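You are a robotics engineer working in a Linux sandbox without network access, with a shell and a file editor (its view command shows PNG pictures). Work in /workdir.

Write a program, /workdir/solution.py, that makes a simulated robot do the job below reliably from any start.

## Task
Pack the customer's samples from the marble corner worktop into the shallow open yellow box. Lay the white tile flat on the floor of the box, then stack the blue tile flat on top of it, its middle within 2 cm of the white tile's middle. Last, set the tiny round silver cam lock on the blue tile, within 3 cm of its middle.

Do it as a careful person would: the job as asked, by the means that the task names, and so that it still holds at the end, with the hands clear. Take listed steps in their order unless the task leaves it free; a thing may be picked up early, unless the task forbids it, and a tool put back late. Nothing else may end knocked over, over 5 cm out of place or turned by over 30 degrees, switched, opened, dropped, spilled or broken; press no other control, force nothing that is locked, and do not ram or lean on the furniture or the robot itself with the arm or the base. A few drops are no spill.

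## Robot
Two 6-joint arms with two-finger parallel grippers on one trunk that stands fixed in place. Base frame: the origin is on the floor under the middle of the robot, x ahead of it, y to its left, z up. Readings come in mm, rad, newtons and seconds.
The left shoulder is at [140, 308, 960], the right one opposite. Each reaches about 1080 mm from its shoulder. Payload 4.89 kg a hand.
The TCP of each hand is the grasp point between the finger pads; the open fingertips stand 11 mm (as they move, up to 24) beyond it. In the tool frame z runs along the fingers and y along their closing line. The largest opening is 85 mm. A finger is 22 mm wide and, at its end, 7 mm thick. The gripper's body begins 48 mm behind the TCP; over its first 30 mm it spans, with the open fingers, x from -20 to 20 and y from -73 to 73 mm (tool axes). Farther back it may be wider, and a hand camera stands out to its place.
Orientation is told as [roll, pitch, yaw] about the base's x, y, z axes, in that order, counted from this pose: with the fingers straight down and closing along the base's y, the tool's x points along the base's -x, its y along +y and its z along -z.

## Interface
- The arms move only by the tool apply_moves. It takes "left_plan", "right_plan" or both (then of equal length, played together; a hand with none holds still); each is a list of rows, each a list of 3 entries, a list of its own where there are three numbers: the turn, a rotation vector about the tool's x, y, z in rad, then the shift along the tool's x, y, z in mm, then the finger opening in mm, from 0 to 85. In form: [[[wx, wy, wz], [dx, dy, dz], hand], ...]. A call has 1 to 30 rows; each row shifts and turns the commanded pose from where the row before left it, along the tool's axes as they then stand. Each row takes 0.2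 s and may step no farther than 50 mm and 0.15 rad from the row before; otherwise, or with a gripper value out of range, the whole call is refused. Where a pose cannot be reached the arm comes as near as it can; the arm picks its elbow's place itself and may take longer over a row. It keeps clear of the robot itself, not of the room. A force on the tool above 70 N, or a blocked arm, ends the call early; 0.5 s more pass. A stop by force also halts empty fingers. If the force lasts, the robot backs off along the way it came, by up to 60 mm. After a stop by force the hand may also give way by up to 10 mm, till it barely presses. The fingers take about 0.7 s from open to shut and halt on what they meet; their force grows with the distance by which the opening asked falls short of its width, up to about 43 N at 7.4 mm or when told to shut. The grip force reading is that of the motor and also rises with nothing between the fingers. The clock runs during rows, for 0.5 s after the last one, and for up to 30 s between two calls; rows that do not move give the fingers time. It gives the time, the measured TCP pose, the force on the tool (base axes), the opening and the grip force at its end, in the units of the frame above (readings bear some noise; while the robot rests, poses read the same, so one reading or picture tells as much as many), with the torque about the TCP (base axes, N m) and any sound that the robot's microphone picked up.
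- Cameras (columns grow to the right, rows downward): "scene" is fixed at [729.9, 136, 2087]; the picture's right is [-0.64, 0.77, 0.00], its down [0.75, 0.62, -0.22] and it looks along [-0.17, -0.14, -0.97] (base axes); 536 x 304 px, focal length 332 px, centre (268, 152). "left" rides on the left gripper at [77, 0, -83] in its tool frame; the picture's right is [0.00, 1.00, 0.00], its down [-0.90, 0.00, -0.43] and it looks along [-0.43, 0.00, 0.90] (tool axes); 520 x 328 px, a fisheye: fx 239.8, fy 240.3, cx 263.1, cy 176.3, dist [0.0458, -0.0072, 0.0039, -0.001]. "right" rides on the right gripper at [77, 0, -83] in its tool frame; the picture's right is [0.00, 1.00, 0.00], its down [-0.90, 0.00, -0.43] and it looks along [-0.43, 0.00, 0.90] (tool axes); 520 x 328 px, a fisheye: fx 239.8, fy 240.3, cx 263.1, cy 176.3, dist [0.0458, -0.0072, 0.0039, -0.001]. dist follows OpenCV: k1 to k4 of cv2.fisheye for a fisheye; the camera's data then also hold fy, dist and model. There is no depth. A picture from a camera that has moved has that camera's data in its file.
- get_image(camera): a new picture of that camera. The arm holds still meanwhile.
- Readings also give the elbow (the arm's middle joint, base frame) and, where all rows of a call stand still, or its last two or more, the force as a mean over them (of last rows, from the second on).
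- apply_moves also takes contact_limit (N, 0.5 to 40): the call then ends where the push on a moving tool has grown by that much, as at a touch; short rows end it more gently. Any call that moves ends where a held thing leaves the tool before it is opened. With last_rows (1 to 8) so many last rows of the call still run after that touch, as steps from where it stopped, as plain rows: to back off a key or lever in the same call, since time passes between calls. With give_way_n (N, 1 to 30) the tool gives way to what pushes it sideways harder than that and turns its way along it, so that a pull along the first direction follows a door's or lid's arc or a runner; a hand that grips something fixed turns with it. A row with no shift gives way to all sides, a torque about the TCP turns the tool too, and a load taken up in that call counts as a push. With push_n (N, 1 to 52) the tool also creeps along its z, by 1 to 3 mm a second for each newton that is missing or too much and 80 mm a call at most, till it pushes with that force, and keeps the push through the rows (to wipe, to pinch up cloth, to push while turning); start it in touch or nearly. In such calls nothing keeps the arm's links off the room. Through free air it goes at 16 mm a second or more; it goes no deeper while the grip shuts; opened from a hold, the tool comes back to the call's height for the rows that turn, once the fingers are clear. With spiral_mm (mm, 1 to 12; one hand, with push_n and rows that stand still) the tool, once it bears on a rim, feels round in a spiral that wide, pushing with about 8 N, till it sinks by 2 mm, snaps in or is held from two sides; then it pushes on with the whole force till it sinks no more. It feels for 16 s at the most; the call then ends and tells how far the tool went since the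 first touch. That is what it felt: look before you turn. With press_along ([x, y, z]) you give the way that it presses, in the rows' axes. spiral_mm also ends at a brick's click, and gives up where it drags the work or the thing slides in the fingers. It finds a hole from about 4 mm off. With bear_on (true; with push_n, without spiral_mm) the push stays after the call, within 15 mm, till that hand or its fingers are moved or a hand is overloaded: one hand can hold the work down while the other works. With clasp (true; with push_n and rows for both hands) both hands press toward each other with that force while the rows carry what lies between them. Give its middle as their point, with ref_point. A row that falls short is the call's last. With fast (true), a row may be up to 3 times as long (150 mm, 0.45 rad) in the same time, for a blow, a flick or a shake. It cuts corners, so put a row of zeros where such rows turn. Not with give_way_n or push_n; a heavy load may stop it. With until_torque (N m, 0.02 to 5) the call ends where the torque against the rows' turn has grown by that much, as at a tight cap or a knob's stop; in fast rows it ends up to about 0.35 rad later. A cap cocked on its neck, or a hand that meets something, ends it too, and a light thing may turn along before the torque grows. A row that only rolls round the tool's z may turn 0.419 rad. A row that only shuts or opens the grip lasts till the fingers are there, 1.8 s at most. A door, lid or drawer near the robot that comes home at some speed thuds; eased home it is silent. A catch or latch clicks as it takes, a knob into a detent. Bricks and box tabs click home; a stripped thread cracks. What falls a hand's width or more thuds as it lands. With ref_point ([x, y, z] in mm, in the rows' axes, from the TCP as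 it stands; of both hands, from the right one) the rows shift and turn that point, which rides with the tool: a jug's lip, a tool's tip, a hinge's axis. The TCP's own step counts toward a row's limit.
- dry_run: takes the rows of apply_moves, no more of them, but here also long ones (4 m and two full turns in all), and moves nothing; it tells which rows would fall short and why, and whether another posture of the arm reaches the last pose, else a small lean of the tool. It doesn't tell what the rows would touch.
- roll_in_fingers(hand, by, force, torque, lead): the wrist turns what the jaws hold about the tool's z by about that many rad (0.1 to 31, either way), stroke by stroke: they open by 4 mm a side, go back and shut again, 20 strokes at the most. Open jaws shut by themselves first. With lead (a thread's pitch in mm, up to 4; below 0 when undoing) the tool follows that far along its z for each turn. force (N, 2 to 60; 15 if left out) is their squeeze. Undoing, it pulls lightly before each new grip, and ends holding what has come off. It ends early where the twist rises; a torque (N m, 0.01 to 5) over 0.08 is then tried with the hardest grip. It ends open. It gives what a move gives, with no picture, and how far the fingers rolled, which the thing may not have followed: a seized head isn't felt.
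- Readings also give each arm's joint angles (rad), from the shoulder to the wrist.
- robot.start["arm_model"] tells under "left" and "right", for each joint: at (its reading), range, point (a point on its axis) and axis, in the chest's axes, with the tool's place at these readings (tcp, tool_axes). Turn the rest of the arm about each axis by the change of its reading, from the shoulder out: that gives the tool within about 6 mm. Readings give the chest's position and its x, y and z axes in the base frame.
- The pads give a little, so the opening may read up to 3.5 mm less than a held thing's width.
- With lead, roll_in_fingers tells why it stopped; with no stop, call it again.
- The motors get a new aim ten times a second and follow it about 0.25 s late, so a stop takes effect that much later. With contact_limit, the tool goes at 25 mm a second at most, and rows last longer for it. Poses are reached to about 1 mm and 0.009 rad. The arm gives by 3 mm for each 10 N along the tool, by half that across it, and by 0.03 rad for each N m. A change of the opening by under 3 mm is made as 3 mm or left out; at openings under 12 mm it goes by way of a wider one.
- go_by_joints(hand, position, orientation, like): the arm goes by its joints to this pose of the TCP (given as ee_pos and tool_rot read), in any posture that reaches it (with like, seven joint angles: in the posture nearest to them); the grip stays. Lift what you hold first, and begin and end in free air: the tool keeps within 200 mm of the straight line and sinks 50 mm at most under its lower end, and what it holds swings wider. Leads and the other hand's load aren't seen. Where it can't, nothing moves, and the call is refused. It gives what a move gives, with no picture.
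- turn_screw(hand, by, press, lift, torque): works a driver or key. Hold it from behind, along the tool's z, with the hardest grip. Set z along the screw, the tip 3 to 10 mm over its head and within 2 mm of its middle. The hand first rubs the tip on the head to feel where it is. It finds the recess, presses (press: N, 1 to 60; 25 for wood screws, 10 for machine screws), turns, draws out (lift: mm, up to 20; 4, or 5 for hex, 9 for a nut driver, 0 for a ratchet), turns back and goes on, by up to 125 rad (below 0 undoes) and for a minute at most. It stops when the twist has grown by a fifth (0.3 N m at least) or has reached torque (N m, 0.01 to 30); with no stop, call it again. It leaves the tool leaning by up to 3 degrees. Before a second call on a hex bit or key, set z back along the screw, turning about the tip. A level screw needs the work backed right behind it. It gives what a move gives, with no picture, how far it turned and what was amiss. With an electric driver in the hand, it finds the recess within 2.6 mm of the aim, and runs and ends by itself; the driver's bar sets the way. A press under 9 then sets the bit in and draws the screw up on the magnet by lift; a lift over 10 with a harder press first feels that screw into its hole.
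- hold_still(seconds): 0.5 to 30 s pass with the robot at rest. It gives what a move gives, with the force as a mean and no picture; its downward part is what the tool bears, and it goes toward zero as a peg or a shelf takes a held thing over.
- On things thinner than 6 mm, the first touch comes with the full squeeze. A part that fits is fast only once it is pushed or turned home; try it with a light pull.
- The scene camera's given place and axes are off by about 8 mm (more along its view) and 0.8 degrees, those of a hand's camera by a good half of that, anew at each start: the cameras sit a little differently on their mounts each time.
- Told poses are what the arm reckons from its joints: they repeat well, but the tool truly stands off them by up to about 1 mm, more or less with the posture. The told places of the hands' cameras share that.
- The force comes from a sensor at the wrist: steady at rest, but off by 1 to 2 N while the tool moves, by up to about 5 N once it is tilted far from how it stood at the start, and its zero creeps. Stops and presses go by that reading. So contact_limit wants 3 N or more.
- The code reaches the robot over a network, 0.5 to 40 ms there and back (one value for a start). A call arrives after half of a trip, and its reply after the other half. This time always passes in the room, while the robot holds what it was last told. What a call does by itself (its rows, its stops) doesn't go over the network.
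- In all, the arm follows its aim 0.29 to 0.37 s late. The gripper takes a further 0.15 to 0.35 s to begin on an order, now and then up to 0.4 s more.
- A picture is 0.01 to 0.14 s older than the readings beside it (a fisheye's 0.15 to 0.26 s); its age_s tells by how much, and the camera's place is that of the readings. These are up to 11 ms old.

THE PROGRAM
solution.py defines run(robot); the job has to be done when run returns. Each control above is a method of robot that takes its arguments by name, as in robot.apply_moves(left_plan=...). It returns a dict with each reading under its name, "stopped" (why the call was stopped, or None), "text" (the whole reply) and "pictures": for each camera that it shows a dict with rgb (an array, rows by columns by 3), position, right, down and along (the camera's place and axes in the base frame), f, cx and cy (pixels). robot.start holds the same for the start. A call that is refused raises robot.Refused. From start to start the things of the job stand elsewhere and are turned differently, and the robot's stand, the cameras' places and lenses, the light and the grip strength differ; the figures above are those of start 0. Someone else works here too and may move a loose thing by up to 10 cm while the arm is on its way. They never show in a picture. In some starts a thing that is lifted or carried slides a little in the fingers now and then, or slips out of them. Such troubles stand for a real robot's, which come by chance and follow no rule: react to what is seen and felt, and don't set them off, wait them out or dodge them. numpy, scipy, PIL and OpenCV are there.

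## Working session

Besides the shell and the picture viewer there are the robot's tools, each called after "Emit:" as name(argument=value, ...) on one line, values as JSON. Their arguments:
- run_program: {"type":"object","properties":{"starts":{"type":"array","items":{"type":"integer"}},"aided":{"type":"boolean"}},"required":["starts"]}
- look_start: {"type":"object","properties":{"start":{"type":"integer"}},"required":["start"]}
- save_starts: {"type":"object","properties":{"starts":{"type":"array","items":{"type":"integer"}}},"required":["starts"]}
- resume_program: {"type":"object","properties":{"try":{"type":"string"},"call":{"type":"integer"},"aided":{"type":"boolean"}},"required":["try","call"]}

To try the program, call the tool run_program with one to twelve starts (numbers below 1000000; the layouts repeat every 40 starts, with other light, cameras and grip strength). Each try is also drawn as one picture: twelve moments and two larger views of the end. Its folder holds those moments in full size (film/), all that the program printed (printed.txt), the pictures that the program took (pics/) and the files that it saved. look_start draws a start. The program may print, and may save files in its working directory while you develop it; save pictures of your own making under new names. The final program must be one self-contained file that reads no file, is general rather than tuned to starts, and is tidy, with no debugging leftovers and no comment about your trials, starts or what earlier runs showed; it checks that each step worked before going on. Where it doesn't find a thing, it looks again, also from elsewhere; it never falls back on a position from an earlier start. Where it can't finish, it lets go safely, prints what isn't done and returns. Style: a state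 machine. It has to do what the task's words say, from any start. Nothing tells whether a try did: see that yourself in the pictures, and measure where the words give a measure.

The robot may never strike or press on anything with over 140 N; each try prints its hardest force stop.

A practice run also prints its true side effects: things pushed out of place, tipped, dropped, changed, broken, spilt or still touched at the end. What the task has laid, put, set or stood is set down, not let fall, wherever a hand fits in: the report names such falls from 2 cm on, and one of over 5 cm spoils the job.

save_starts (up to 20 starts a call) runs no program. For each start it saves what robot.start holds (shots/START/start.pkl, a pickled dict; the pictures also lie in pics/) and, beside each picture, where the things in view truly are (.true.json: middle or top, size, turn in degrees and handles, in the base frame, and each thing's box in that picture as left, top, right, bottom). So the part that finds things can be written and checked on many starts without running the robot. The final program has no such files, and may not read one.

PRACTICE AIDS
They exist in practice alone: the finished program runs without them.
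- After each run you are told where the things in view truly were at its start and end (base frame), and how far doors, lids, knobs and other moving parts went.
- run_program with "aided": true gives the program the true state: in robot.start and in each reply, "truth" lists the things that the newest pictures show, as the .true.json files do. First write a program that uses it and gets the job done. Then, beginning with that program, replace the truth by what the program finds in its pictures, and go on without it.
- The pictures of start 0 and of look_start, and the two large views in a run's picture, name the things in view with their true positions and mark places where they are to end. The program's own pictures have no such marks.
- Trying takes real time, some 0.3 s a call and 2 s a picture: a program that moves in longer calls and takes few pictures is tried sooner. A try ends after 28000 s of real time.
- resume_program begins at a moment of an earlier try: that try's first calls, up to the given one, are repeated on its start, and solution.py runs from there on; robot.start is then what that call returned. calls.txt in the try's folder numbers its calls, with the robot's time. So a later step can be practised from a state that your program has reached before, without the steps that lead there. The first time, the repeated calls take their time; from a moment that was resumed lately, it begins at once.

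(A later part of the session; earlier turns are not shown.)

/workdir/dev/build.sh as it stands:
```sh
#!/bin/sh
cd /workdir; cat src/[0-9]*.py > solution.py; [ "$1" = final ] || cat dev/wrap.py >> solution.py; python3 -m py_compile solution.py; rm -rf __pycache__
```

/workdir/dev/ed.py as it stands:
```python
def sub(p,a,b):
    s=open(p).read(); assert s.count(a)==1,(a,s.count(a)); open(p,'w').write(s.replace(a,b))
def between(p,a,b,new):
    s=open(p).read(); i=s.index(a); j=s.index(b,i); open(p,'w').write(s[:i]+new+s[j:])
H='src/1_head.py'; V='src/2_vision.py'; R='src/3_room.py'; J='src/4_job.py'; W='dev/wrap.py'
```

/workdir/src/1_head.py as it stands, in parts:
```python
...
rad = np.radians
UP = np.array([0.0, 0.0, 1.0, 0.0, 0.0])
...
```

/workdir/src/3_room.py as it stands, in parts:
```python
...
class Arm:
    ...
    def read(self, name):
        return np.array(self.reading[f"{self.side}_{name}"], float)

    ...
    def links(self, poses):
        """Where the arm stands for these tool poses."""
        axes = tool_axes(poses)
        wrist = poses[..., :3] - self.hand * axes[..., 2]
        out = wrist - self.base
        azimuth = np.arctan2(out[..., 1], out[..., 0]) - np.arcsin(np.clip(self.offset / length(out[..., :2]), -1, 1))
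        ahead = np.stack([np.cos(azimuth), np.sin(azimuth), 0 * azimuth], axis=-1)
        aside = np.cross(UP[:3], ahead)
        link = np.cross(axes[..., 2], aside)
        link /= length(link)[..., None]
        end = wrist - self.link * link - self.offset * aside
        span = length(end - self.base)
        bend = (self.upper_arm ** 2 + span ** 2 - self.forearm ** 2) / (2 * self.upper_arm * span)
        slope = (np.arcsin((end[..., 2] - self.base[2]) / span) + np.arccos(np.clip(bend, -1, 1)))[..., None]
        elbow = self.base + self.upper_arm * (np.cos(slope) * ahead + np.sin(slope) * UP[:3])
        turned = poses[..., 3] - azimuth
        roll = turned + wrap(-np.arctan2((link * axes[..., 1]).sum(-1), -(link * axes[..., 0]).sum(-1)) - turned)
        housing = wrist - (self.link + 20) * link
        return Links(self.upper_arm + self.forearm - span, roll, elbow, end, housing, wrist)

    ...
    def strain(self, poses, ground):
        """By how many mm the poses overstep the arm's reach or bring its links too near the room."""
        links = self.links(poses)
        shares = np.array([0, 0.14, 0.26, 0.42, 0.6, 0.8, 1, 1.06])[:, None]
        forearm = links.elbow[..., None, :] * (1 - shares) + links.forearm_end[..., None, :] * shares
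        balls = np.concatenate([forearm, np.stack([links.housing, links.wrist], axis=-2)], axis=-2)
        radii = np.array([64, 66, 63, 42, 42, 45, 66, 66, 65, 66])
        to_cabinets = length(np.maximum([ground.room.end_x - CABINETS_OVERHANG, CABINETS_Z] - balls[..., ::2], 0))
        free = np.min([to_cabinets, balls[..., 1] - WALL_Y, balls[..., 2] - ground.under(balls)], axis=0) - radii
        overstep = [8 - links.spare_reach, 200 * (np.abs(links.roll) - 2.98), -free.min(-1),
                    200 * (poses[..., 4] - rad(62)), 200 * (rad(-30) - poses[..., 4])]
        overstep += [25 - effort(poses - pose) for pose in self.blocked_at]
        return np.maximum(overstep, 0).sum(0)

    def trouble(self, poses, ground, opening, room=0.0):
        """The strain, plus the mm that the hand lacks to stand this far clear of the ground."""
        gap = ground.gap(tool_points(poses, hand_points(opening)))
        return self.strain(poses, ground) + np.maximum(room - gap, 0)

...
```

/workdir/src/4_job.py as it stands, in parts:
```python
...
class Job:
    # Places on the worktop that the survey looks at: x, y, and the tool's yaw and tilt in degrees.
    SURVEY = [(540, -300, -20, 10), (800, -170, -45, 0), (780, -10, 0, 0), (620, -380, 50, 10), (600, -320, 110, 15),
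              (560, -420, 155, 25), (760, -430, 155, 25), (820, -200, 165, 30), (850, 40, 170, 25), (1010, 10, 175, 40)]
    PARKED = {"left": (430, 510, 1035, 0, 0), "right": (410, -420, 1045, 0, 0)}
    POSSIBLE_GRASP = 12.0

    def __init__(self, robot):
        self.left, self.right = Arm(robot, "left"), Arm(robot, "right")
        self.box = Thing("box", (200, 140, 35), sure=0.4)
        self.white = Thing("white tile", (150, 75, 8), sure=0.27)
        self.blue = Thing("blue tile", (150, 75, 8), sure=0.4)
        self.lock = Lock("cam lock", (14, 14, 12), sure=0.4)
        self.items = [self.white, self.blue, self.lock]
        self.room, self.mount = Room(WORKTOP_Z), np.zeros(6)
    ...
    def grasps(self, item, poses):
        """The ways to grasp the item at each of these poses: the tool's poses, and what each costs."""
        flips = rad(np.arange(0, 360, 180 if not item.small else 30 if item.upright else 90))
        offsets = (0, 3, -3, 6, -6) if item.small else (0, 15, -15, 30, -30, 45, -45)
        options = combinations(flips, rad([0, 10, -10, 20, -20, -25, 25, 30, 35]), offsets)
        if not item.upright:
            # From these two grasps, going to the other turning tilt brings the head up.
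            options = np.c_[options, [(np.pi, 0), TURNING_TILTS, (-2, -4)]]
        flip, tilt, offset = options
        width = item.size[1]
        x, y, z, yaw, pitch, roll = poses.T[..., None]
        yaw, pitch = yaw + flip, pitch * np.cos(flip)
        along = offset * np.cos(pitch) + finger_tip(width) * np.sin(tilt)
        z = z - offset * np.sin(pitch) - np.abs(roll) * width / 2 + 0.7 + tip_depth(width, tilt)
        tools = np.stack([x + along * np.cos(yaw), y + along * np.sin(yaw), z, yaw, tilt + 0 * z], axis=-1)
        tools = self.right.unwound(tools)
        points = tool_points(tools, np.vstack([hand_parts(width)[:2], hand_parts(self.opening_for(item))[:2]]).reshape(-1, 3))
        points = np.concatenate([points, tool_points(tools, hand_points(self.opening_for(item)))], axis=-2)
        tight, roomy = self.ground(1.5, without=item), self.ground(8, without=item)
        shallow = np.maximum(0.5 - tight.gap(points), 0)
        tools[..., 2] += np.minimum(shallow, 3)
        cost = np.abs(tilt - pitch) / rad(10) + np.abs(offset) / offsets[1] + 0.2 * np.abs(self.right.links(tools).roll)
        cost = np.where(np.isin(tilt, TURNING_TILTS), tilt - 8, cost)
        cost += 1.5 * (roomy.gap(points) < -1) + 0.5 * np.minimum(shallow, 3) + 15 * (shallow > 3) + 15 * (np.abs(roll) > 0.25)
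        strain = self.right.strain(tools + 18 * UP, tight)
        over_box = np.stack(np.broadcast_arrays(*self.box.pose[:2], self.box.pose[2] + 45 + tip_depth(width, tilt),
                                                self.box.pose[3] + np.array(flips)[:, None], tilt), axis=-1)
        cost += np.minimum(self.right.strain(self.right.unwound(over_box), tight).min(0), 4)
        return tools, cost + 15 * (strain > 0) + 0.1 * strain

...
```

```bash
cd /workdir; sed -n 341,680p src/4_job.py
```

```text
        places = np.array([(*support.pose[:2] + share * to_middle, self.level_in_box(item), yaw, 0, 0)
                           for share in shares for yaw in yaws])
        return places, 3 * length(places[:, :2] - support.pose[:2])

    def free_places(self):
        """Poses for the held item on the bare worktop, within easy reach, and what each costs."""
        spots = plane_grid((400, -520), (900, 100), 20, self.room.top).reshape(-1, 3)
        spots = spots[(self.room.at(self.room.inset, spots) > 70) & (length(spots[:, :2] - self.right.base[:2]) < 800)]
        places = np.array([(*spot, yaw, 0, 0) for spot in spots for yaw in np.arange(12) * np.pi / 6])
        soles = thing_points(places, self.item.sole)
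        crowded = sum(self.ground(margin, without=self.item).gap(soles) < -1 for margin in (10, 30, 60, 100))
        where_it_was = length(places[:, :2] - self.item.pose[:2]) < 50
        return places, 150.0 * (crowded + where_it_was)

    def choose_target(self):
        """Picks where the held item goes; returns how much would be in the way there."""
        arm = self.right
        places, costs = self.places_in_box() if self.into_box else self.free_places()
        tools = arm.unwound(self.hold.tool_poses(places))
        ground = self.ground(1, without=self.item)
        sunk = np.maximum(-ground.gap(tool_points(tools, hand_points(self.opening_for(self.item)))) - 8, 0)
        faults = sunk + arm.strain(tools + 30 * UP, ground)
        best = (costs + 100 * faults + 0.5 * effort(tools - arm.pose)).argmin()
        self.target = places[best]
        return faults[best]

    def carry_path(self):
        """A way for the held item to above its target. It keeps low and over the worktop, so that a
        slip does no harm, and enters the box over a wall that leaves room to take the item up again."""
        arm, room, points = self.right, self.room, self.load_points()
        ground = self.ground(15, without=self.item, open_box=False)
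        ground = Ground(room, np.maximum(ground.layer, room.top + 6))

        def lifted(poses):
            return poses + UP * (8 - ground.gap(tool_points(poses, points)))[..., None]

        def price(poses):
            poses = lifted(poses)
            middles = tool_points(poses, np.array([[self.hold.x, 0, self.hold.z]]))[..., 0, :]
            height = middles[..., 2] - room.top
            faults = arm.strain(poses, ground) + np.maximum(height - 46, 0)
            risks = ramp(height, 14.5, 16) + 2 * ramp(height, 22, 43) + 25 * ramp(-room.at(room.inset, middles), -60, -10)
            return faults, risks

        start, goal = arm.pose, arm.unwound(self.hold.tool_poses(self.target))
        entries = [(goal, 0)]
        if self.into_box and not self.in_box(self.item):
            axis = int(self.item.small)
            shift = heading(self.box.pose[3] + axis * np.pi / 2) * ((self.box.size[axis] + self.item.size[0]) / 2 + 20)
            entries = [(goal, 700)] + [(goal + np.r_[side * shift, 0, 0, 0], 0) for side in (1, -1)]
        ways = []
        for entry, surcharge in entries:
            path, cost = find_way(start, entry, price, (70, 70, 0, 0.4, 0))
            last = np.linspace(entry, goal, 20)
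            faults, risks = price(last)
            ways.append((cost + surcharge + effort(goal - entry) * (1 + risks + faults).mean() + 60 * faults.max(),
                         np.vstack([path, last])))
        path = lifted(resample(min(ways, key=lambda way: way[0])[1], 5, 0.05))
        if price(path)[0].max() > 40:
            raise NoWay("there is no clear way for the load")
        marks = np.r_[0, np.cumsum(effort(np.diff(path * (1 - UP), axis=0)))]
        path[:, 2] = (path[:, 2] - 0.7 * np.abs(marks[:, None] - marks)).max(1)
        return path

    def helpful_strokes(self, tile):
        """Strokes after which the tile is easier to grasp, the best first."""
        distances = (15, 30, 55, 85)
        strokes = [Stroke(spot, np.arctan2(-normal[1], -normal[0]) + slant, distance, False)
                   for spot, normal in zip(tile.outline[::2], tile.normals[::2])
                   for slant in (0, 0.35, -0.35) for distance in distances]
        if tile.flat:
            spots = [(0, 0), (45, 15), (45, -15), (-45, 15), (-45, -15)]
            strokes += [Stroke(np.r_[spot, tile.size[2]], angle, distance, True)
                        for spot in spots for angle in np.arange(16) * np.pi / 8 for distance in distances]
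        results = np.array([stroke.result(tile.pose) for stroke in strokes])
        ground = self.ground(4, without=tile)
        under, halfway = (ground.under(thing_points(poses, tile.sole)) for poses in (results, (results + tile.pose) / 2))
        results[:, 2] = under.min(1)

        def overlap(heights):
            return 4 * (np.ptp(heights, axis=-1) > 3) + 2 * np.minimum(heights - heights.min(-1)[..., None], 40).mean(-1)

        now = overlap(ground.under(thing_points(tile.pose, tile.sole)))
        costs = self.grasps(tile, results)[1].min(1) + overlap(under) + np.maximum(overlap(halfway) - now, 0)
        costs += 30 * ramp(-self.room.at(self.room.inset, results), -50, -25)
        costs += [0.01 * stroke.distance + stroke.on_top for stroke in strokes]
        helpful = costs < self.best_grasp(tile)[1] + now
        return [strokes[index] for index in np.argsort(costs) if helpful[index]]

    def plan_stroke(self, tile):
        """The best stroke that an arm can make: the stroke, the arm, and its first and last pose."""
        others, all_things = self.ground(3, without=tile), self.ground(3)
        hand = hand_points(0)
        for stroke in self.helpful_strokes(tile)[:200]:
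            spot = thing_points(tile.pose, stroke.spot[None])[0]
            way = np.linspace(*((0, stroke.distance) if stroke.on_top else (-22, stroke.distance - 9)), 12)
            tips = spot[:2] + way[:, None] * heading(tile.pose[3] + stroke.angle)
            for tilt, arm, side in itertools.product(rad([0, 20, 35, 47, 55]), (self.right, self.left), (1, -1)):
                yaw = np.arctan2(*(spot[:2] - arm.base[:2])[::-1]) + side * rad(155)
                places = tips + heading(yaw) * (finger_tip(0) * np.sin(tilt) - 11 * np.cos(tilt) * (tilt > 0))
                poses = arm.unwound([(*place, spot[2] + 2 + tip_depth(0, tilt), yaw, tilt) for place in places])
                if arm.strain(np.vstack([poses, poses + 15 * UP]), others).any():
                    continue
                lack = max(1.5 - others.gap(tool_points(poses, hand)).min(), 0)
                poses[:, 2] += lack
                if lack < 3 and all_things.gap(tool_points(poses[0], hand)) > 1:
                    return stroke, arm, poses[0], poses[-1]
        return None

    # ------------------------------------------------------------ the states

    def prepare(self):
        """Brings both hands down below the wall cabinets, and the left one out of the way."""
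        for arm in (self.left, self.right):
            arm.follow([np.r_[arm.pose[:2], self.PARKED[arm.side][2], 0, 0]])
        self.travel(self.left, self.PARKED["left"])
        return State.SURVEY

    def survey(self):
        """Looks over the whole worktop, each time from other places, and finds what isn't packed yet."""
        if self.surveys == 4:
            return State.FINISH
        shift = 45 * heading(2.1 * self.surveys) * (self.surveys > 0)
        self.surveys += 1
        wanted = [self.box] + [item for item in self.items if not self.in_place(item)]
        for thing in wanted[1:]:
            thing.pose = None
        shots = [self.look_at(np.r_[(x, y) + shift, self.room.top], 125, rad(yaw), rad(tilt)).shot
                 for x, y, yaw, tilt in self.SURVEY]
        self.mount, top = calibrate(shots, self.mount, self.room.top)
        views = [View(shot, self.mount) for shot in shots]
        self.room = Room(top)
        self.room.chart(*views)
        self.room.measure_end()
        for thing in wanted:
            pose, score = self.find(thing, views, (740, -220), 440)
            if score < 0.3 * thing.sure:
                print(f"The {thing.name} wasn't found.")
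                return State.SURVEY
            if thing is self.box:
                self.move_box(pose)
            thing.pose = pose
        return State.CHECK if any(map(self.in_box, self.items)) else State.CHOOSE

    def choose(self):
        """Picks the next item in order; a later one that lies in the box too early comes out first."""
        pending = [item for item in self.items if not self.in_place(item)]
        if not pending:
            return State.FINISH
        early = [item for item in pending[1:] if self.in_box(item)]
        self.item, self.into_box = (early[-1], False) if early else (pending[0], True)
        packed = [item for item in self.items if item not in pending]
        if self.item.small and self.in_box(self.item) and self.best_grasp(self.item)[1] > self.POSSIBLE_GRASP:
            self.item, self.into_box = (early[:-1] or packed or [self.item])[-1], False
        return State.LOCATE

    def locate(self):
        item = self.item
        was_in_box = self.in_box(item)
        if not self.pin_down(item):
            item.not_at.append(item.pose[:2])
            item.pose = None
            return State.SURVEY
        if self.in_box(item) != was_in_box:
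            return State.CHOOSE
        may_push = not item.small and self.pushes < 15
        return State.PUSH if may_push and self.best_grasp(item)[1] > self.POSSIBLE_GRASP else State.GRASP

    def push(self):
        """Slides a tile that is out of reach, hemmed in or propped up to where it can be grasped."""
        self.pushes += 1
        plan = self.plan_stroke(self.item)
        if plan is None:
            return State.GRASP
        stroke, arm, first, last = plan
        if arm is self.left:
            self.travel(self.right, self.PARKED["right"])
        arm.grip(0)
        self.travel(arm, self.above(first, 0))
        touched = arm.feel_down(first - 6 * UP)
        floor = arm.pose[2] - first[2] + 2 if touched else -2
        if stroke.on_top and touched and floor < 5:
            arm.follow([last + (floor - 2) * UP], step=8, push_n=10, press_along=(-arm.axes[2]).tolist())
        elif not stroke.on_top and floor < 3.5:
            arm.follow([first + floor * UP])
            arm.follow([last + floor * UP], step=5, contact_limit=15)
        self.get_clear(arm)
        if arm is self.left:
            self.travel(arm, self.PARKED["left"])
        return State.CHECK if self.in_box(self.item) else State.LOCATE

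    def above(self, pose, opening):
        gap = self.ground(10, open_box=False).gap(tool_points(pose, hand_points(opening)))
        return pose + UP * np.clip(9 - gap, 17, 60)

    def grasp(self):
        """Feels down beside the item, shuts the fingers and checks by their width that they hold it."""
        arm, item = self.right, self.item
        width, opening = item.size[1], self.opening_for(item)
        if self.felt is not None and length(item.pose[:2] - self.felt[0]) < 5:
            item.pose[:2] += self.felt[1]
        pose, cost = self.best_grasp(item)
        self.picks += 1
        if cost > self.POSSIBLE_GRASP + 15 or self.picks > 60:
            return State.FINISH
        arm.opening = opening
        self.travel(arm, self.above(pose, opening))
        arm.grip(opening)
        torque = arm.read("ft_torque")
        lengthen = tip_depth(width, pose[4]) - tip_depth(opening, pose[4])
        touched = arm.feel_down(pose - (lengthen + 4) * UP)
        floor = arm.pose[2] - pose[2] + lengthen + 0.7 if touched else 0
        if floor > 4.5:
            across = heading(pose[3] + np.pi / 2)
            side = np.sign((arm.read("ft_torque") - torque)[:2] @ [across[1], -across[0]])
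            self.felt = (item.pose[:2].copy(), 4 * side * across)
            print(f"A finger came down on the {item.name} or on something beside it.")
            self.get_clear(arm)
            return State.LOCATE
        self.felt = None
        arm.follow([pose + floor * UP])
        held = arm.grip(max(width - 15, 0))
        if not width - 4 < held < width + 3:
            print(f"The fingers didn't get hold of the {item.name}.")
            item.not_at += [item.pose[:2].copy()] * item.small
            arm.grip(opening)
            self.get_clear(arm)
            return State.LOCATE
        arm.load_width, self.aims = held, 0
        self.hold = Hold.between(arm.pose, item.pose + [0, 0, floor, 0, 0, 0])
        self.into_box &= item.upright
        if pose[4] in TURNING_TILTS:
            self.hold = self.hold.turned(TURNING_TILTS.sum() - pose[4], width / 2)
        return State.CARRY

    def carry(self):
        if self.choose_target() > 3 and self.into_box and not self.in_box(self.item):
            self.into_box = False
            self.choose_target()
        path = self.carry_path()
        self.right.follow(path[:1], step=12)
        self.right.follow(path, step=20, turn=0.1)
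        self.item.pose = self.hold.thing_pose(self.right.pose)
        return State.AIM if self.into_box else State.SET_DOWN

    def aim(self):
        """Looks whether the box still stands under the held item."""
        arm, item, box = self.right, self.item, self.box
        body = np.vstack([item.sole, item.sole + [0, 0, item.size[2]]])
        views = [View(arm.shoot(), self.mount, hidden=[self.hold.in_tool_frame(body[::3])])]
        in_place = box.score(box.pose[None], views, gap=3, unseen=0.5)[0]
        sightings = box.search(views, box.pose, 130, self.room.top, unseen=0.5)
        self.aims += 1
        if sightings and sightings[0].score > max(in_place + 0.12, 0.55) and self.aims < 4:
            self.move_box(sightings[0].pose)
            return State.CARRY
        self.into_box = in_place > 0.35
        return State.SET_DOWN if self.into_box else State.CARRY

    def set_down(self):
        """Lowers the item until it bears; in the box it lets go only at the height it should be."""
        arm, item = self.right, self.item
        above, pose = arm.pose, arm.unwound(self.hold.tool_poses(self.target))
        touched = arm.feel_down(pose - 7 * UP)
        if self.into_box and not (touched and -5 < arm.pose[2] - pose[2] < 12):
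            print(f"The {item.name} didn't come to rest where it should.")
            arm.follow([above], step=15)
            self.into_box = False
            return State.CARRY
        self.let_go()
        self.get_clear(arm)
        return State.CHECK

    def check(self):
        """Looks at the box and at all that shows in it, and at the item that was last handled."""
        if not self.pin_down(self.box):
            return State.SURVEY
        for item in self.items:
            inside = self.in_box(item)
            if item is self.white and inside and self.in_box(self.blue) or not (inside or item is self.item):
                continue
            if not self.pin_down(item, self.views[-1:] if inside else []):
                item.pose = None
                return State.SURVEY
        return State.CHOOSE

    def recover(self):
        """After a slip or a failed move: puts aside what is still held and looks how things stand."""
        if self.right.load_width and self.into_box:
            self.into_box = False
            return State.CARRY
        self.stand_back()
        return State.SURVEY if any(thing.pose is None for thing in (self.box, *self.items)) else State.CHECK

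    def stand_back(self):
        """Empties the right hand where it is, without letting anything fall, and frees both hands."""
        arm = self.right
        if arm.load_width:
            arm.feel_down(arm.pose - UP * (self.hold.thing_pose(arm.pose)[2] - self.room.top + 5))
        if self.hold is not None:
            self.let_go()
        self.get_clear(arm)
        if effort(self.left.pose - self.PARKED["left"]) > 30:
            self.get_clear(self.left)
            self.travel(self.left, self.PARKED["left"])

    def let_go(self):
        """Opens the fingers if they still hold the item, and notes where it should lie now."""
        arm, item = self.right, self.item
        item.pose = self.hold.thing_pose(arm.pose) * [1, 1, 1, 1, 0, 0]
        item.pose[2] = self.ground(0, without=item).under(item.pose)
        holding, arm.load_width, self.hold = arm.load_width, None, None
        if holding:
            arm.grip(self.opening_for(item))

    def finish(self):
        """Leaves with empty hands, clear of the work, and says what is undone."""
        try:
            self.stand_back()
            if self.box.pose is None:
                self.travel(self.right, self.PARKED["right"])
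            else:
                self.point_at(self.box.pose[:3], 150, self.right.pose[3], rad(20))
        except (Slipped, *self.failures) as reason:
            print(f"The hand couldn't draw back all the way: {reason}")
        undone = [item.name for item in self.items if not self.in_place(item)]
        print(f"Not packed as asked: {', '.join(undone)}." if undone else "Both tiles and the cam lock are packed.")


def run(robot):
    Job(robot).run()
```

```bash
cd /workdir; cat src/2_vision.py; cat dev/wrap.py dev/simpush.py dev/probe_turn.py dev/s.sh
```

```text
# ---------------------------------------------------------------- pictures

Shot = namedtuple("Shot", "picture tcp axes opening")


def camera_frame(picture, mount):
    """The camera's place and axes, corrected for how it sits on its mount."""
    told = np.array([picture["right"], picture["down"], picture["along"]]).T
    return picture["position"] + told @ mount[:3], told @ Rotation.from_rotvec(mount[3:6]).as_matrix()


class View:
    """A picture of the hand's fisheye camera, in which points of the room can be looked up."""

    def __init__(self, shot, mount, hidden=()):
        self.shot = shot
        self.hidden = hand_parts(shot.opening) + list(hidden)
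        self.eye, self.frame = (part.astype(np.float32) for part in camera_frame(shot.picture, mount))
        self.focal = np.float32([shot.picture["f"], shot.picture["fy"]])
        self.centre = np.float32([shot.picture["cx"], shot.picture["cy"]])
        self.dist = np.float32([*shot.picture["dist"][::-1], 1])

    def project(self, points):
        ray = (points.astype(np.float32) - self.eye) @ self.frame
        aside = np.hypot(ray[..., 0], ray[..., 1]) + 1e-6
        angle = np.arctan2(aside, ray[..., 2])
        return self.centre + self.focal * ray[..., :2] * (angle * np.polyval(self.dist, angle ** 2) / aside)[..., None]

    def sample(self, image, points):
        return cv2.remap(image, self.project(points), None, cv2.INTER_LINEAR)

    def trust(self, points):
        """Near points that are seen from above count the most."""
        ray = self.eye - points
        distance = length(ray)
        return np.minimum((220 / distance) ** 2, 1.5) * ramp(ray[..., 2] / distance, 0.35, 0.6)

    @cached_property
    def clear(self):
        """1 where the picture shows the room, 0 on the hand, on its load and at the lens's rim."""
        row, column = np.indices(self.shot.picture["rgb"].shape[:2])
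        hand = np.zeros(row.shape, np.uint8)
        for part in self.hidden:
            points = (part[:, None] + part[None]).reshape(-1, 3) / 2
            pixels = self.project(self.shot.tcp + points @ self.shot.axes.T).round().astype(np.int32)
            cv2.fillConvexPoly(hand, cv2.convexHull(pixels), 1)
        in_lens = length((np.dstack([column, row]) - self.centre) / self.focal) < 1.1
        return (in_lens & (cv2.dilate(hand, disc(3)) == 0)).astype(np.float32)

    @cached_property
    def tones(self):
        """Log red, green and blue, counted from the colour of the marble."""
        tones = np.log(blur(self.shot.picture["rgb"].astype(np.float32), 0.7) + 8)
        pale = (np.ptp(tones, axis=2) < 0.38) & (tones[..., 1] > np.log(80)) & (self.clear > 0)
        return tones - np.median(tones[pale] if pale.any() else tones[self.clear > 0], axis=0)

    @cached_property
    def classes(self):
        red, green, blue = cv2.split(self.tones)
        warm, hue = ramp(red - blue, 0.18, 0.36), ramp((green - blue) / np.maximum(red - blue, 0.1), 0.53, 0.61)
        found = {"blue": ramp(blue - red, 0.12, 0.34), "yellow": warm * hue, "brown": warm * (1 - hue),
                 "dark": ramp(-green, 0.6, 0.9) * (1 - warm * hue)}
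        return {**found, "pale": 1 - np.max(list(found.values()), axis=0)}

    @cached_property
    def evidence(self):
        """For each thing three layers: one that is higher on it than around it, one that marks what
        can't be part of it, and where the picture is clear."""
        red, green, blue = cv2.split(self.tones)
        classes = self.classes
        veins = ramp(np.abs(blur(green, 1.0) - blur(green, 2.5)), 0.002, 0.015)
        # The lock is a dark spot on the marble and a colourless one on the blue tile or in the box.
        colour = np.abs(red - blue)
        amid_colour = cv2.morphologyEx((colour > 0.25).astype(np.uint8), cv2.MORPH_CLOSE, disc(20))
        between = cv2.morphologyEx(amid_colour, cv2.MORPH_GRADIENT, disc(2))
        layers = {"white tile": (blue / 0.1, 2 * np.maximum(veins, 1 - classes["pale"]), self.clear),
                  "blue tile": (1.3 * classes["blue"] - 0.7 * classes["yellow"], 0.5 * (1 - classes["blue"]), self.clear),
                  "box": (1.5 * classes["yellow"], 0.5 * (1 - classes["yellow"]), self.clear),
                  "cam lock": (np.where(amid_colour, -colour / 0.25, -green / 0.35), ramp(colour, 0.3, 0.5),
                               self.clear * (1 - between))}
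        return {name: cv2.merge(three) for name, three in layers.items()}


def match_veins(views, top, reach):
    """Spots of the marble that two views share, as (first view, second view, ray in each)."""
    step, half = 1.5, 14
    grid = plane_grid((350, -680), (1150, 250), step, top)
    plans = []
    for view in views:
        green = view.sample(cv2.split(view.tones)[1], grid)
        usable = view.sample(view.classes["pale"] * view.clear, grid) > 0.9
        usable &= length(grid[..., :2] - view.eye[:2]) < 1.25 * (view.eye[2] - top)
        usable = cv2.erode(usable.astype(np.uint8), np.ones((2 * half + 1,) * 2, np.uint8))
        plans.append((blur(green, 0.8) - blur(green, 4), usable))

    def window(image, row, column, size):
        return image[row - size:row + size + 1, column - size:column + size + 1]

    def summit(three):
        return 0.5 * (three[0] - three[2]) / (three[0] - 2 * three[1] + three[2] - 1e-9)

    border = half + reach
    for i, j in itertools.combinations(range(len(views)), 2):
        shared = np.pad((plans[i][1] & plans[j][1])[border:-border, border:-border], border)
        spots = cv2.goodFeaturesToTrack(plans[i][0], 50, 0.05, 12, mask=shared, blockSize=9)
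        for column, row in [] if spots is None else spots[:, 0].astype(int):
            likeness = cv2.matchTemplate(window(plans[j][0], row, column, border),
                                         window(plans[i][0], row, column, half), cv2.TM_CCOEFF_NORMED)
            r, c = np.unravel_index(likeness.argmax(), likeness.shape)
            if likeness[r, c] > 0.7 and 0 < min(r, c) and max(r, c) < 2 * reach:
                shift = [r + summit(likeness[r - 1:r + 2, c]) - reach, c + summit(likeness[r, c - 1:c + 2]) - reach, 0]
                spot = grid[row, column]
                yield (i, j, (spot - views[i].eye) @ views[i].frame,
                       (spot + step * np.array(shift) - views[j].eye) @ views[j].frame)


def calibrate(shots, mount, top):
    """The camera's mount and the worktop's height with which the marble lines up in all shots."""
    for reach in (14, 4):
        matches = list(match_veins([View(shot, mount) for shot in shots], top, reach))
        if len(matches) < 30:
            break
        first, second, first_rays, second_rays = map(np.array, zip(*matches))

        def misfit(guess):
            eyes, frames = map(np.array, zip(*[camera_frame(shot.picture, guess) for shot in shots]))

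            def landing(index, rays):
                rays = np.einsum("nij,nj->ni", frames[index], rays)
                return eyes[index, :2] + rays[:, :2] * ((guess[6] - eyes[index, 2]) / rays[:, 2])[:, None]

            apart = landing(first, first_rays) - landing(second, second_rays)
            return np.r_[apart.ravel(), guess[:3] / 5, guess[3:6] / 0.01]

        best = least_squares(misfit, np.r_[mount, top], loss="cauchy", x_scale=[1, 1, 1, 0.005, 0.005, 0.005, 1]).x
        mount, top = best[:6], best[6]
    return mount, top


# ---------------------------------------------------------------- things

Sighting = namedtuple("Sighting", "pose score")


class Thing:
    """A thing of known size that is found by laying its outline over the pictures."""

    def __init__(self, name, size, sure):
        self.name, self.size, self.sure = name, np.array(size, float), sure
        self.pose = None
        self.upright = True
        self.not_at = []
        self.small = size[0] < 30
        half = self.size[:2] / 2
        if self.small:
            normals = heading(np.arange(16) * np.pi / 8)
            outline, face = normals * half, normals[::4] * 2
        else:
            sides = [((t * (half[0] - 4), side * half[1]), (0, side)) for side in (-1, 1) for t in np.linspace(-1, 1, 14)]
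            ends = [((end * half[0], t * (half[1] - 4)), (end, 0)) for end in (-1, 1) for t in np.linspace(-1, 1, 7)]
            outline, normals = map(np.array, zip(*sides + ends))
            face = np.array(list(itertools.product(np.linspace(-1, 1, 9), np.linspace(-1, 1, 5)))) * (half - 7)
            if name == "box":
                face = (outline - 3 * normals)[::3]
        sole = np.array(list(itertools.product(np.linspace(-1, 1, 7), np.linspace(-1, 1, 4)))) * half
        self.outline, self.normals, self.face, self.sole = (np.pad(part, ((0, 0), (0, 1))).astype(np.float32)
                                                            for part in (outline, normals, face, sole))

    @property
    def flat(self):
        return length(self.pose[4:]) < rad(2.5)

    def score(self, poses, views, gap=2.0, unseen=0.0):
        """How well each pose agrees with the views: 1 for an outline that shows all round, 0 for none.
        A stretch of outline that is out of sight counts as unseen."""
        poses = poses.astype(np.float32)
        axes = np.swapaxes(thing_axes(poses), 1, 2).astype(np.float32)
        foot, normals = poses[:, None, :3] + self.outline @ axes, self.normals @ axes
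        height = axes[:, None, 2] * np.float32(self.size[2])
        face = poses[:, None, :3] + self.face @ axes + height
        edge = edge_weight = foreign = face_weight = 0
        for view in views:
            trust = view.trust(poses[:, None, :3])
            if not trust.any():
                continue
            layers = view.evidence[self.name]
            # A white tile's side lies in shade, so its edge shows at the top all round.
            at_top = (((view.eye - foot) * normals).sum(-1, keepdims=True) < 0) | (self.name == "white tile")
            rim = foot + height * at_top
            inner, outer, on_face = (view.sample(layers, p) for p in (rim - gap * normals, rim + gap * normals, face))
            weight = trust * inner[..., 2] * outer[..., 2]
            edge, edge_weight = edge + weight * np.clip(inner[..., 0] - outer[..., 0], -0.3, 1), edge_weight + weight
            weight = trust * on_face[..., 2]
            foreign, face_weight = foreign + weight * on_face[..., 1], face_weight + weight
        if np.isscalar(edge):
            return np.full(len(poses), -1.0)
        edge = (edge + 0.15 * unseen) / (edge_weight + 0.15)
        if self.small:
            edge = np.hstack([edge, np.sort(edge, axis=1)[:, :5].repeat(2, axis=1)])
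        return edge.mean(1) - ((foreign + 0.05 * (0.5 - unseen)) / (face_weight + 0.05)).mean(1)

    def refine(self, pose, views, spread, unseen=0.0, ground=None, **sampling):
        """The best sighting near this pose that doesn't sink into the ground."""
        def cost(poses, progress):
            gap = max(0.6 * spread[0], 2.0) ** (1 - progress) * 1.5 ** progress
            sunk = 0 if ground is None else np.maximum(-1.5 - ground.gap(thing_points(poses, self.sole)), 0)
            return 0.05 * sunk - self.score(poses, views, gap, unseen)

        pose = anneal(cost, pose, spread, **sampling).mean(0)
        return Sighting(pose, self.score(pose[None], views, unseen=unseen)[0])

    def seeds(self, views, grid, step):
        """The grid points that look the most like this thing's inside."""
        total = weight = 0
        for view in views:
            own, foreign, clear = cv2.split(view.sample(view.evidence[self.name], grid))
            if self.small:
                foreign = blur(own * clear, 4) / (blur(clear, 4) + 1e-3) - own
            trust = clear * view.trust(grid)
            total, weight = total + trust * foreign, weight + trust
        if self.small:
            return grid[blur(total / (weight + 0.2), 1.2) < -0.08]
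        total, weight = (ndimage.uniform_filter(part, int(0.7 * self.size[1] / step) | 1) for part in (total, weight))
        unlike = (total + 0.015) / (weight + 0.015)
        return grid[unlike < 0.55][np.argsort(unlike[unlike < 0.55])[:600]]

    def search(self, views, centre, reach, level, unseen=0.0):
        """The best sightings of the thing lying flat at this level around the centre, best first."""
        step = 2.5 if self.small else 6 if self.size[2] < 20 else 10
        grid = plane_grid(np.subtract(centre[:2], reach), np.add(centre[:2], reach), step, level + self.size[2] / 2)
        yaws = [0] if self.small else np.arange(0, np.pi, rad(6))
        poses = np.array([(x, y, level, yaw, 0, 0) for x, y, _ in self.seeds(views, grid, step) for yaw in yaws])
        if not len(poses):
            return []
        scores = np.concatenate([self.score(batch, views, max(0.7 * step, 2), unseen)
                                 for batch in np.array_split(poses, len(poses) // 4000 + 1)])
        spread = (0.6 * step, 0.6 * step, 0, 0 if self.small else 0.05, 0, 0)
        found = []
        while len(found) < 4 and np.isfinite(scores.max()):
            pose = poses[scores.argmax()]
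            found.append(self.refine(pose, views, spread, unseen))
            near = length(poses[:, :2] - pose[:2]) < (20 if self.small else 0.4 * self.size[1])
            scores[near & (np.abs(wrap(poses[:, 3] - pose[3], np.pi)) < 0.35)] = -np.inf
        return sorted(found, key=lambda sighting: -sighting.score)



class Lock(Thing):
    """The cam lock: a metal stub with a dark cross in its head. If it isn't upright, its head is
    taken to point along its yaw."""

    # Spots at which a picture from above shows edges, as x + iy, and the direction across the edge at each.
    RIM = np.exp(1j * np.arange(24) * np.pi / 12)
    STANDING = [(6.8 * outward, outward) for outward in RIM]
    LYING = ([(x + 1j * y, 1j) for x in (-4, -1.5, 1.5, 4) for y in (-6.8, -5, -3, -1, 1, 3, 5, 6.8)]
             + [(x + 1j * y, 1) for x in (-5.8, 5.8) for y in (-5, -2.5, 0, 2.5, 5)])

    @property
    def middle(self):
        return self.pose[:3] + [0, 0, self.size[2] / 2]

    def trace(self, view, shape, yaws):
        """The best sighting of the shape near the lock's place, in a view from straight above."""
        step, reach = 0.4, 25
        grid = plane_grid(self.pose[:2] - 20, self.pose[:2] + 20, step, self.pose[2] + self.size[2])
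        slope_x, slope_y = np.gradient(view.sample(cv2.split(view.tones)[1], grid), step)
        slope = slope_x + 1j * slope_y
        edges = slope ** 2 / (np.abs(slope) * np.maximum(np.abs(slope), 0.075) + 1e-9)
        spots, across = np.array(shape).T
        rows, columns = combinations(*[np.arange(-reach, reach + 1) + len(grid) // 2] * 2)
        sightings = []
        for yaw in yaws:
            shifts = np.round(spots * np.exp(1j * yaw) / step)[:, None]
            found = edges[rows + shifts.real.astype(int), columns + shifts.imag.astype(int)]
            scores = ((across * np.exp(1j * yaw)) ** -2 @ found).real / len(shape)
            place = grid[rows[scores.argmax()], columns[scores.argmax()], :2]
            sightings.append(Sighting(np.r_[place, self.pose[2], yaw, 0, 0], scores.max()))
        return max(sightings, key=lambda sighting: sighting.score)

    def shows_cross(self, view, middle, along, across):
        """Whether a spot near the middle of an end face is darker than what lies round it."""
        shifts = np.dot([1, 1j], combinations(*[np.arange(-2.5, 2.6, 0.5)] * 2))
        spots = shifts[:, None] + np.r_[0, 3.3 * self.RIM]
        points = middle + spots.real[..., None] * along + spots.imag[..., None] * across
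        green = view.sample(cv2.split(view.tones)[1], points)
        return (np.quantile(green[:, 1:], 0.2, axis=1) - green[:, 0]).max() > 0.1


# ================= development wrapper =================
import pickle, time, builtins, traceback
np.set_printoptions(suppress=True, linewidth=200, precision=1)
_T={}; _LOG=[]; _OUT=open('dev.txt','w'); _NOW=[0.]; _MOVES=[]
def print(*a):
    _OUT.write(f'{_NOW[0]:6.1f} '+' '.join(str(x) for x in a)+'\n'); _OUT.flush()
def _upd(tr):
    tiles=[t for t in tr if t['name']=='wall tile']; new={}
    if len(tiles)==2: new['white'],new['blue']=tiles
    elif tiles:
        t=tiles[0]; c=[k for k in('white','blue') if k in _T]
        new[min(c,key=lambda k:length(np.subtract(_T[k]['centre'],t['centre']))) if len(c)==2 else 'white' if t['centre'][1]>-5 else 'blue']=t
        if len(c)==2 and _JOB[0].item is not None and _JOB[0].item.name[:4] in('whit','blue') and min(length(np.subtract(_T[k]['centre'],t['centre'])) for k in c)>3: new={_JOB[0].item.name.split()[0]:t}
    for t in tr:
        if t['name']=='cam lock': new['lock']=t
        if t['name']=='kit tray' and 'centre' in t: new['box']=t
    for k,t in new.items():
        if k in _T and length(np.subtract(_T[k]['centre'],t['centre']))>4 and not _JOB[0].right.load_width: print('   truth',k,_T[k]['centre'],'->',t['centre'],t['yaw'],'tilt',t['tilt'])
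    _T.update(new)
_JOB=[None]; _SC=[0]; _STATE=['']
class _Spy:
    def __init__(s,r): s.r=r; s.start=r.start; s.Refused=r.Refused
    def apply_moves(s,**k):
        o=s.r.apply_moves(**k); _NOW[0]=o['time_s']
        if o['stopped'] and 'as was asked' not in o['stopped']: print('   STOP',o['stopped'][11:62],o['right_ee_pos'],np.degrees(o['right_tool_rot']),'w',o['right_width'],'was',_JOB[0].right.load_width,'F',o['right_force'])
        return o
    def hold_still(s,**k):
        o=s.r.hold_still(**k); _NOW[0]=o['time_s']; s.last=o; return o
    def get_image(s,**k):
        o=s.r.get_image(**k); _upd(o.get('truth',[])); a=_JOB[0].right
        _LOG.append(dict(tag=_STATE[0],frame=(a.read('ee_pos'),a.axes),width=float(a.read('width')),pic=o['pictures']['right'],truth=dict(_T),time=_NOW[0],hold=_JOB[0].hold and tuple(_JOB[0].hold)))
        return o
def _err(th,p):
    k=th.name.split()[0].replace('cam','lock')
    if p is None or k not in _T: return ''
    t=_T[k]; q=np.array([*t['centre'],rad(t['yaw']+(0 if k=='box' else 90))]); c=thing_points(p,np.array([[0,0,th.size[2]/2]]))[0]
    return f"err {np.r_[seen_from(q,c[:2]),c[2]-q[2]]} {0 if th.small else np.degrees(wrap(p[3]-q[3],np.pi)):.1f} tilt {np.degrees(p[4:])} true {t['tilt']}"
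def _patch():
    for st in State:
        def mk(f,n):
            def g(self):
                _STATE[0]=n+' '+(self.item.name.split()[0] if self.item else ''); c=time.process_time(); print(_STATE[0].upper(),'' if self.into_box else 'aside')
                return f(self)
            return g
        setattr(Job,st.name.lower(),mk(getattr(Job,st.name.lower()),st.name.lower()))
    f0=Job.find
    def find(self,th,views,c,r):
        s=f0(self,th,views,c,r); print(f'   find {th.name} v{len(_LOG)-1} n{len(views)} {s.score:.2f}',None if s.pose is None else s.pose[:3],_err(th,s.pose)); return s
    Job.find=find
    f1=Arm.feel_down
    def fd(self,p):
        t=f1(self,p); print('   feel',t,'F',self.read('force')[2],f'{self.pose[2]-p[2]:.1f} above end; pose',self.pose[:3],np.degrees(self.pose[3:])); return t
    Arm.feel_down=fd
    f2=Arm.follow
    def fo(self,path,**k):
        t=f2(self,path,**k); e=self.pose-self.unwound(path[-1])
        if not t and effort(e)>4: print('   SHORT',self.side,np.array(path[-1]),e)
        return t
    Arm.follow=fo
    f3=Job.plan_stroke
    def ps(self,tile):
        r=f3(self,tile)
        if r: print('   push',r[1].side,r[0].spot[:2],np.degrees(wrap(r[0].angle+tile.pose[3])).round(),r[0][2:],'tilt',np.degrees(r[2][4]).round(),'cost now',self.best_grasp(tile)[1].round(1),'expect',r[0].result(tile.pose)[[0,1,3]]*[1,1,57.3])
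        return r
    Job.plan_stroke=ps
    f5=Thing.score
    def sc(self,poses,views,gap=2.0,unseen=0.0):
        r=f5(self,poses,views,gap,unseen)
        if gap==3 and unseen and len(poses)==1: _SC[0]=round(float(r[0]),2)
        return r
    Thing.score=sc
    f6=Job.inspect_lock; f7=Lock.trace; _TR=[]
    def trace(self,*a): r=f7(self,*a); _TR.append(r.score); return r
    Lock.trace=trace
    def il(self):
        r=f6(self); print(f'   inspect v{len(_LOG)-1}',r,f'{_TR[-2]:.2f} {_TR[-1]:.2f} up',self.lock.upright,np.degrees(self.lock.pose[3]).round(),_err(self.lock,self.lock.pose)); return r
    Job.inspect_lock=il
    f4=Job.aim
    def aim(self):
        b=self.box.pose.copy(); r=f4(self); print('   held',np.array(self.hold)*[1,1,57.3],_err(self.item,self.hold.thing_pose(self.right.pose)),'| box','MOVED' if (b!=self.box.pose).any() else '',r.name,_SC[0]); return r
    Job.aim=aim
def run(robot):
    _patch(); spy=_Spy(robot); job=_JOB[0]=Job(spy); _upd(robot.start.get('truth',[]))
    try: job.run()
    except Exception: print(traceback.format_exc()); builtins.print('CRASH',traceback.format_exc()[-600:])
    finally:
        pickle.dump(_LOG,open('log.pkl','wb')); pickle.dump((job.mount,job.room.top),open('cal.pkl','wb'))
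    L=open('dev.txt').read().splitlines()
    builtins.print(' / '.join(l[7:60] for l in L if l[7:11] in('The ','A mo','A fi','Not ','Both') or 'SHORT' in l), '| cpu',round(time.process_time()),'pushes',job.pushes,'surveys',job.surveys,'end',job.room.end_x)
exec(open('dev/h.py').read())
rng=np.random.default_rng(int(sys.argv[1]))
class R: Refused=KeyError; start=pickle.load(open('shots/0/start.pkl','rb'))
for d,s,box in (('runs/015_start19',100,(708,-257,-153)),('runs/015_start3',0,(448,-218,119)),('runs/015_start4',50,(622,-274,74))):
    V,top=load(d); job=Job(R); job.room=Room(top); job.room.chart(*V[:9]); job.room.measure_end()
    job.box.pose=np.r_[box[:2],top,rad(box[2]),0,0]
    n=0
    while n<int(sys.argv[2]):
        w=np.r_[rng.uniform(920,1090),rng.uniform(0,90),top,rng.uniform(0,np.pi),0,0]; b=np.r_[rng.uniform(760,900)+s,rng.uniform(-200,-10),top,0,0,0]
        if n==0 and s==100: w[[0,1,3]]=1034,38,rad(85); b[:2]=861,-15
        if n==1 and s==100: w[[0,1,3]]=1090,25,rad(89); b[:2]=861,-15
        job.white.pose=None; job.blue.pose=b
        if job.ground(5,without=job.blue).gap(thing_points(b,job.blue.sole))<-1 or job.ground(8).gap(thing_points(w,job.white.sole))<-1: continue
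        n+=1; job.white.pose=w; out=[]; t0=time.time()
        for k in range(7):
            c=job.best_grasp(job.white)[1]; out.append(f'{c:.0f}')
            if c<=job.POSSIBLE_GRASP: break
            p=job.plan_stroke(job.white)
            if p is None: out.append('NONE at '+str((job.white.pose[[0,1,3]]*[1,1,57.3]).round())); break
            st=p[0]._replace(distance=p[0].distance*rng.uniform(.8,1.05)); job.white.pose=st.result(job.white.pose)+np.r_[rng.normal(0,3,2),0,rng.normal(0,.06),0,0]
            out.append(p[1].side[0]+('T' if st.on_top else 'e')+str(p[0].distance)+('!' if job.ground(0,without=job.white).gap(thing_points(job.white.pose,job.white.sole))<-1 else ''))
        print(s,(w[[0,1,3]]*[1,1,57.3]).round(),b[:2].round(),' '.join(out),f'{time.time()-t0:.0f}s')

_run=run
def run(robot):
    """tips the lock over once or twice, then lets the job go on"""
    rng=np.random.default_rng(int(abs(robot.start['right_ee_pos'][0]*10))); n=[rng.integers(1,3)]
    g=Job.grasp
    def grasp(self):
        if self.item is self.lock and n[0]>0:
            n[0]-=1; print('The probe tips it')
            if self.lock.upright: self.lock.pose[3]=rng.uniform(0,6.28)
            else: self.lock.pose[3]+=np.pi
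            self.lock.upright=False
        return g(self)
    Job.grasp=grasp
    _run(robot)
#!/bin/sh
# brief view of a run's log
for d in "$@"; do echo "== $d"; grep -v -E 'CHOOSE|CHECK|SET_DOWN|AIM ' $d/dev.txt | sed 's/tilt \[0. 0.\] true 0//; s/  */ /g'; done
```

```bash
cd /workdir; cat > /tmp/e.py <<'EOF'
exec(open('dev/ed.py').read())
sub(R,"housing = wrist - (self.link + 20) * link","housing = wrist - (self.link + 40) * link")
sub(R,"45, 66, 66, 65, 66]","45, 66, 66, 50, 66]")
sub(R,'''    def trouble(self, poses''','''    def strain_over(self, poses, ground, lift):
        """The worst strain between standing at the poses and standing this far above them."""
        return np.maximum(self.strain(poses, ground), self.strain(poses + lift * UP, ground))

    def trouble(self, poses''')
sub(J,"strain = self.right.strain(tools + 18 * UP, tight)","strain = self.right.strain_over(tools, tight, 18)")
sub(J,"faults = sunk + arm.strain(tools + 30 * UP, ground)","faults = sunk + arm.strain_over(tools, ground, 30)")
sub(J,'''            for tilt, arm, side in itertools.product(rad([0, 20, 35, 47, 55]), (self.right, self.left), (1, -1)):
                yaw = np.arctan2(*(spot[:2] - arm.base[:2])[::-1]) + side * rad(155)
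''','''            for (tilt, turn), arm, side in itertools.product(self.PUSHING_POSTURES, (self.right, self.left), (1, -1)):
                yaw = np.arctan2(*(spot[:2] - arm.base[:2])[::-1]) + side * turn
''')
sub(J,"if arm.strain(np.vstack([poses, poses + 15 * UP]), others).any():","if arm.strain_over(poses, others, 15).any():")
sub(J,'''    POSSIBLE_GRASP = 12.0
''','''    # The tool's tilt, and its yaw counted from the arm's own direction, from upright to far reaching.
    PUSHING_POSTURES = rad([(0, 155), (20, 155), (35, 155), (47, 155), (47, 167), (53, 167), (57, 167)])
    POSSIBLE_GRASP = 12.0
''')
EOF
python3 /tmp/e.py; dev/build.sh; cat dev/h.py | head -30; time python3 dev/simpush.py 1 10
```

```text
import sys,glob,pickle,time
for f in sorted(glob.glob('/workdir/src/[0-9]*.py')): exec(compile(open(f).read(),f,'exec'))
np.set_printoptions(suppress=True,linewidth=220,precision=2)
KEY={'white':'white tile','blue':'blue tile','lock':'cam lock','box':'box'}
TH={'white':Thing('white tile',(150,75,8),.3),'blue':Thing('blue tile',(150,75,8),.4),'box':Thing('box',(200,140,35),.4),'lock':Thing('cam lock',(14,14,12),.5)}
import os
def load(d,n=7):
    L=pickle.load(open(d+'/log.pkl','rb')); S=[Shot(l['pic'],*l['frame'],l['width']) for l in L]
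    if os.path.exists(d+'/cal.pkl'): mount,top=pickle.load(open(d+'/cal.pkl','rb'))
    else: mount,top=calibrate(S[:n],np.zeros(6),930.); pickle.dump((mount,top),open(d+'/cal.pkl','wb'))
    V=[View(s,mount) for s in S]
    for v,l in zip(V,L): v.tag=l['tag']; v.truth=l['truth']
    return V,top
def tr(v,k):
    t=v.truth[k]; return np.array([*t['centre'][:2],t['centre'][2]-TH[k].size[2]/2,rad(t['yaw']+(0 if k=='box' else 90)),0,0])
def err(p,t): return np.round([*seen_from(t,p[:2]),np.degrees(wrap(p[3]-t[3],np.pi))],1)
def sheet(ims,n,path='dev/o.png'):
    ims=ims+[np.zeros_like(ims[0])]*(-len(ims)%n)
    cv2.imwrite(path,np.vstack([np.hstack(ims[i:i+n]) for i in range(0,len(ims),n)])[...,::-1])
def draw(v,th,p,im=None,col=(255,0,0)):
    im=v.shot.picture['rgb'].copy() if im is None else im
    for u in v.project(thing_points(p,th.outline+[0,0,th.size[2]])): cv2.circle(im,tuple(np.round(u).astype(int).tolist()),1,col,-1)
    return im
def plan(room,V=(),size=(400,380)):
    im=np.zeros(room.grid.shape[:2]+(3,),np.uint8); seen,pale,brown,dark=np.moveaxis(room.seen,-1,0)
    im[pale]=(160,160,160); im[dark&~pale]=(50,50,80); im[brown&~room.bare]=(150,80,40); im[room.bare]=(220,220,220)
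    im[room.clutter>169,0]=255; im[room.clutter>169,2]//=2; im[(room.inset>0)&(room.inset<5)]=(0,255,0)
    for v in V:
        p=((v.shot.tcp[:2]-room.LOW)/2).astype(int); q=((v.eye[:2]-room.LOW)/2).astype(int); cv2.line(im,p[::-1].tolist(),q[::-1].tolist(),(0,0,255),1); cv2.circle(im,p[::-1].tolist(),2,(0,0,255),-1)
    return cv2.resize(im[::-1,::-1],size,interpolation=cv2.INTER_AREA)
100 [1034.   38.   85.] [861. -15.] 30 lT55 25 le85 7 4s
100 [1090.   25.   89.] [861. -15.] 38 lT85 33 lT55 27 le85! 6 5s
100 [927.  48.  83.] [869. -78.] 6 0s
100 [1054.   17.  144.] [ 887. -185.] 31 le85 7 2s
100 [946.  43. 161.] [919. -88.] 6 0s
100 [1032.   22.  138.] [890. -42.] 31 lT85 26 lT85 6 3s
100 [1027.   73.   62.] [ 936. -163.] 26 le85 4 1s
100 [964.  69. 126.] [ 878. -129.] 29 le85 6 1s
100 [1063.   65.   66.] [ 923. -130.] 30 lT85 7 2s
100 [933.  44.  38.] [ 879. -104.] 3 0s
0 [973.  36. 169.] [788. -12.] 6 0s
0 [999.  80.  57.] [763. -43.] 28 lT85 4 2s
0 [1038.   15.    4.] [769. -17.] 41 lT85 4 1s
0 [1058.   83.  120.] [ 782. -116.] 38 le85 29 lT85 6 3s
0 [1081.   73.  176.] [ 788. -109.] 30 lT85 23 lT85 4 3s
0 [1029.   51.  157.] [ 788. -180.] 28 lT85 5 1s
0 [942.  64. 100.] [819. -26.] 27 le85! 3 2s
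0 [947.  68.  56.] [811. -95.] 19 le55 3 1s
0 [987.  26. 173.] [797. -64.] 24 lT85 2 1s
0 [1072.   38.   48.] [ 763. -145.] 33 lT85 22 rT85 3 3s
50 [1015.   70.  167.] [ 932. -174.] 26 le85 4 2s
50 [949.  67.  15.] [ 854. -152.] 5 0s
50 [1047.   32.   16.] [ 862. -138.] 25 lT85 4 2s
50 [1071.   66.   73.] [ 878. -110.] 32 lT85 22 le85 4 4s
50 [1037.   30.  109.] [ 912. -175.] 34 le85 28 le85 3 4s
50 [1042.   61.  130.] [890. -50.] 36 le85 24 lT85 6 3s
50 [1028.   32.   39.] [ 835. -187.] 7 0s
50 [933.   6.  16.] [ 927. -102.] 2 0s
50 [942.  47.  98.] [ 880. -161.] 25 re85 2 2s
50 [960.  65.  87.] [ 920. -132.] 25 le85 3 2s
real	1m0.881s
user	0m48.746s
sys	0m12.078s
```

```bash
cd /workdir; sed -i 's/45, 66, 66, 50, 66\]/45, 66, 66, 58, 66]/' src/3_room.py; python3 dev/simpush.py 1 10 | grep -c . ; python3 dev/simpush.py 1 10 | grep NONE; python3 dev/simpush.py 2 12 | grep -E 'NONE|( \S+){14}'
```

```text
30
100 [1048.   52.  111.] [931. -17.] 37 lT30 35 NONE at [1033.   63.  117.] 3s
```

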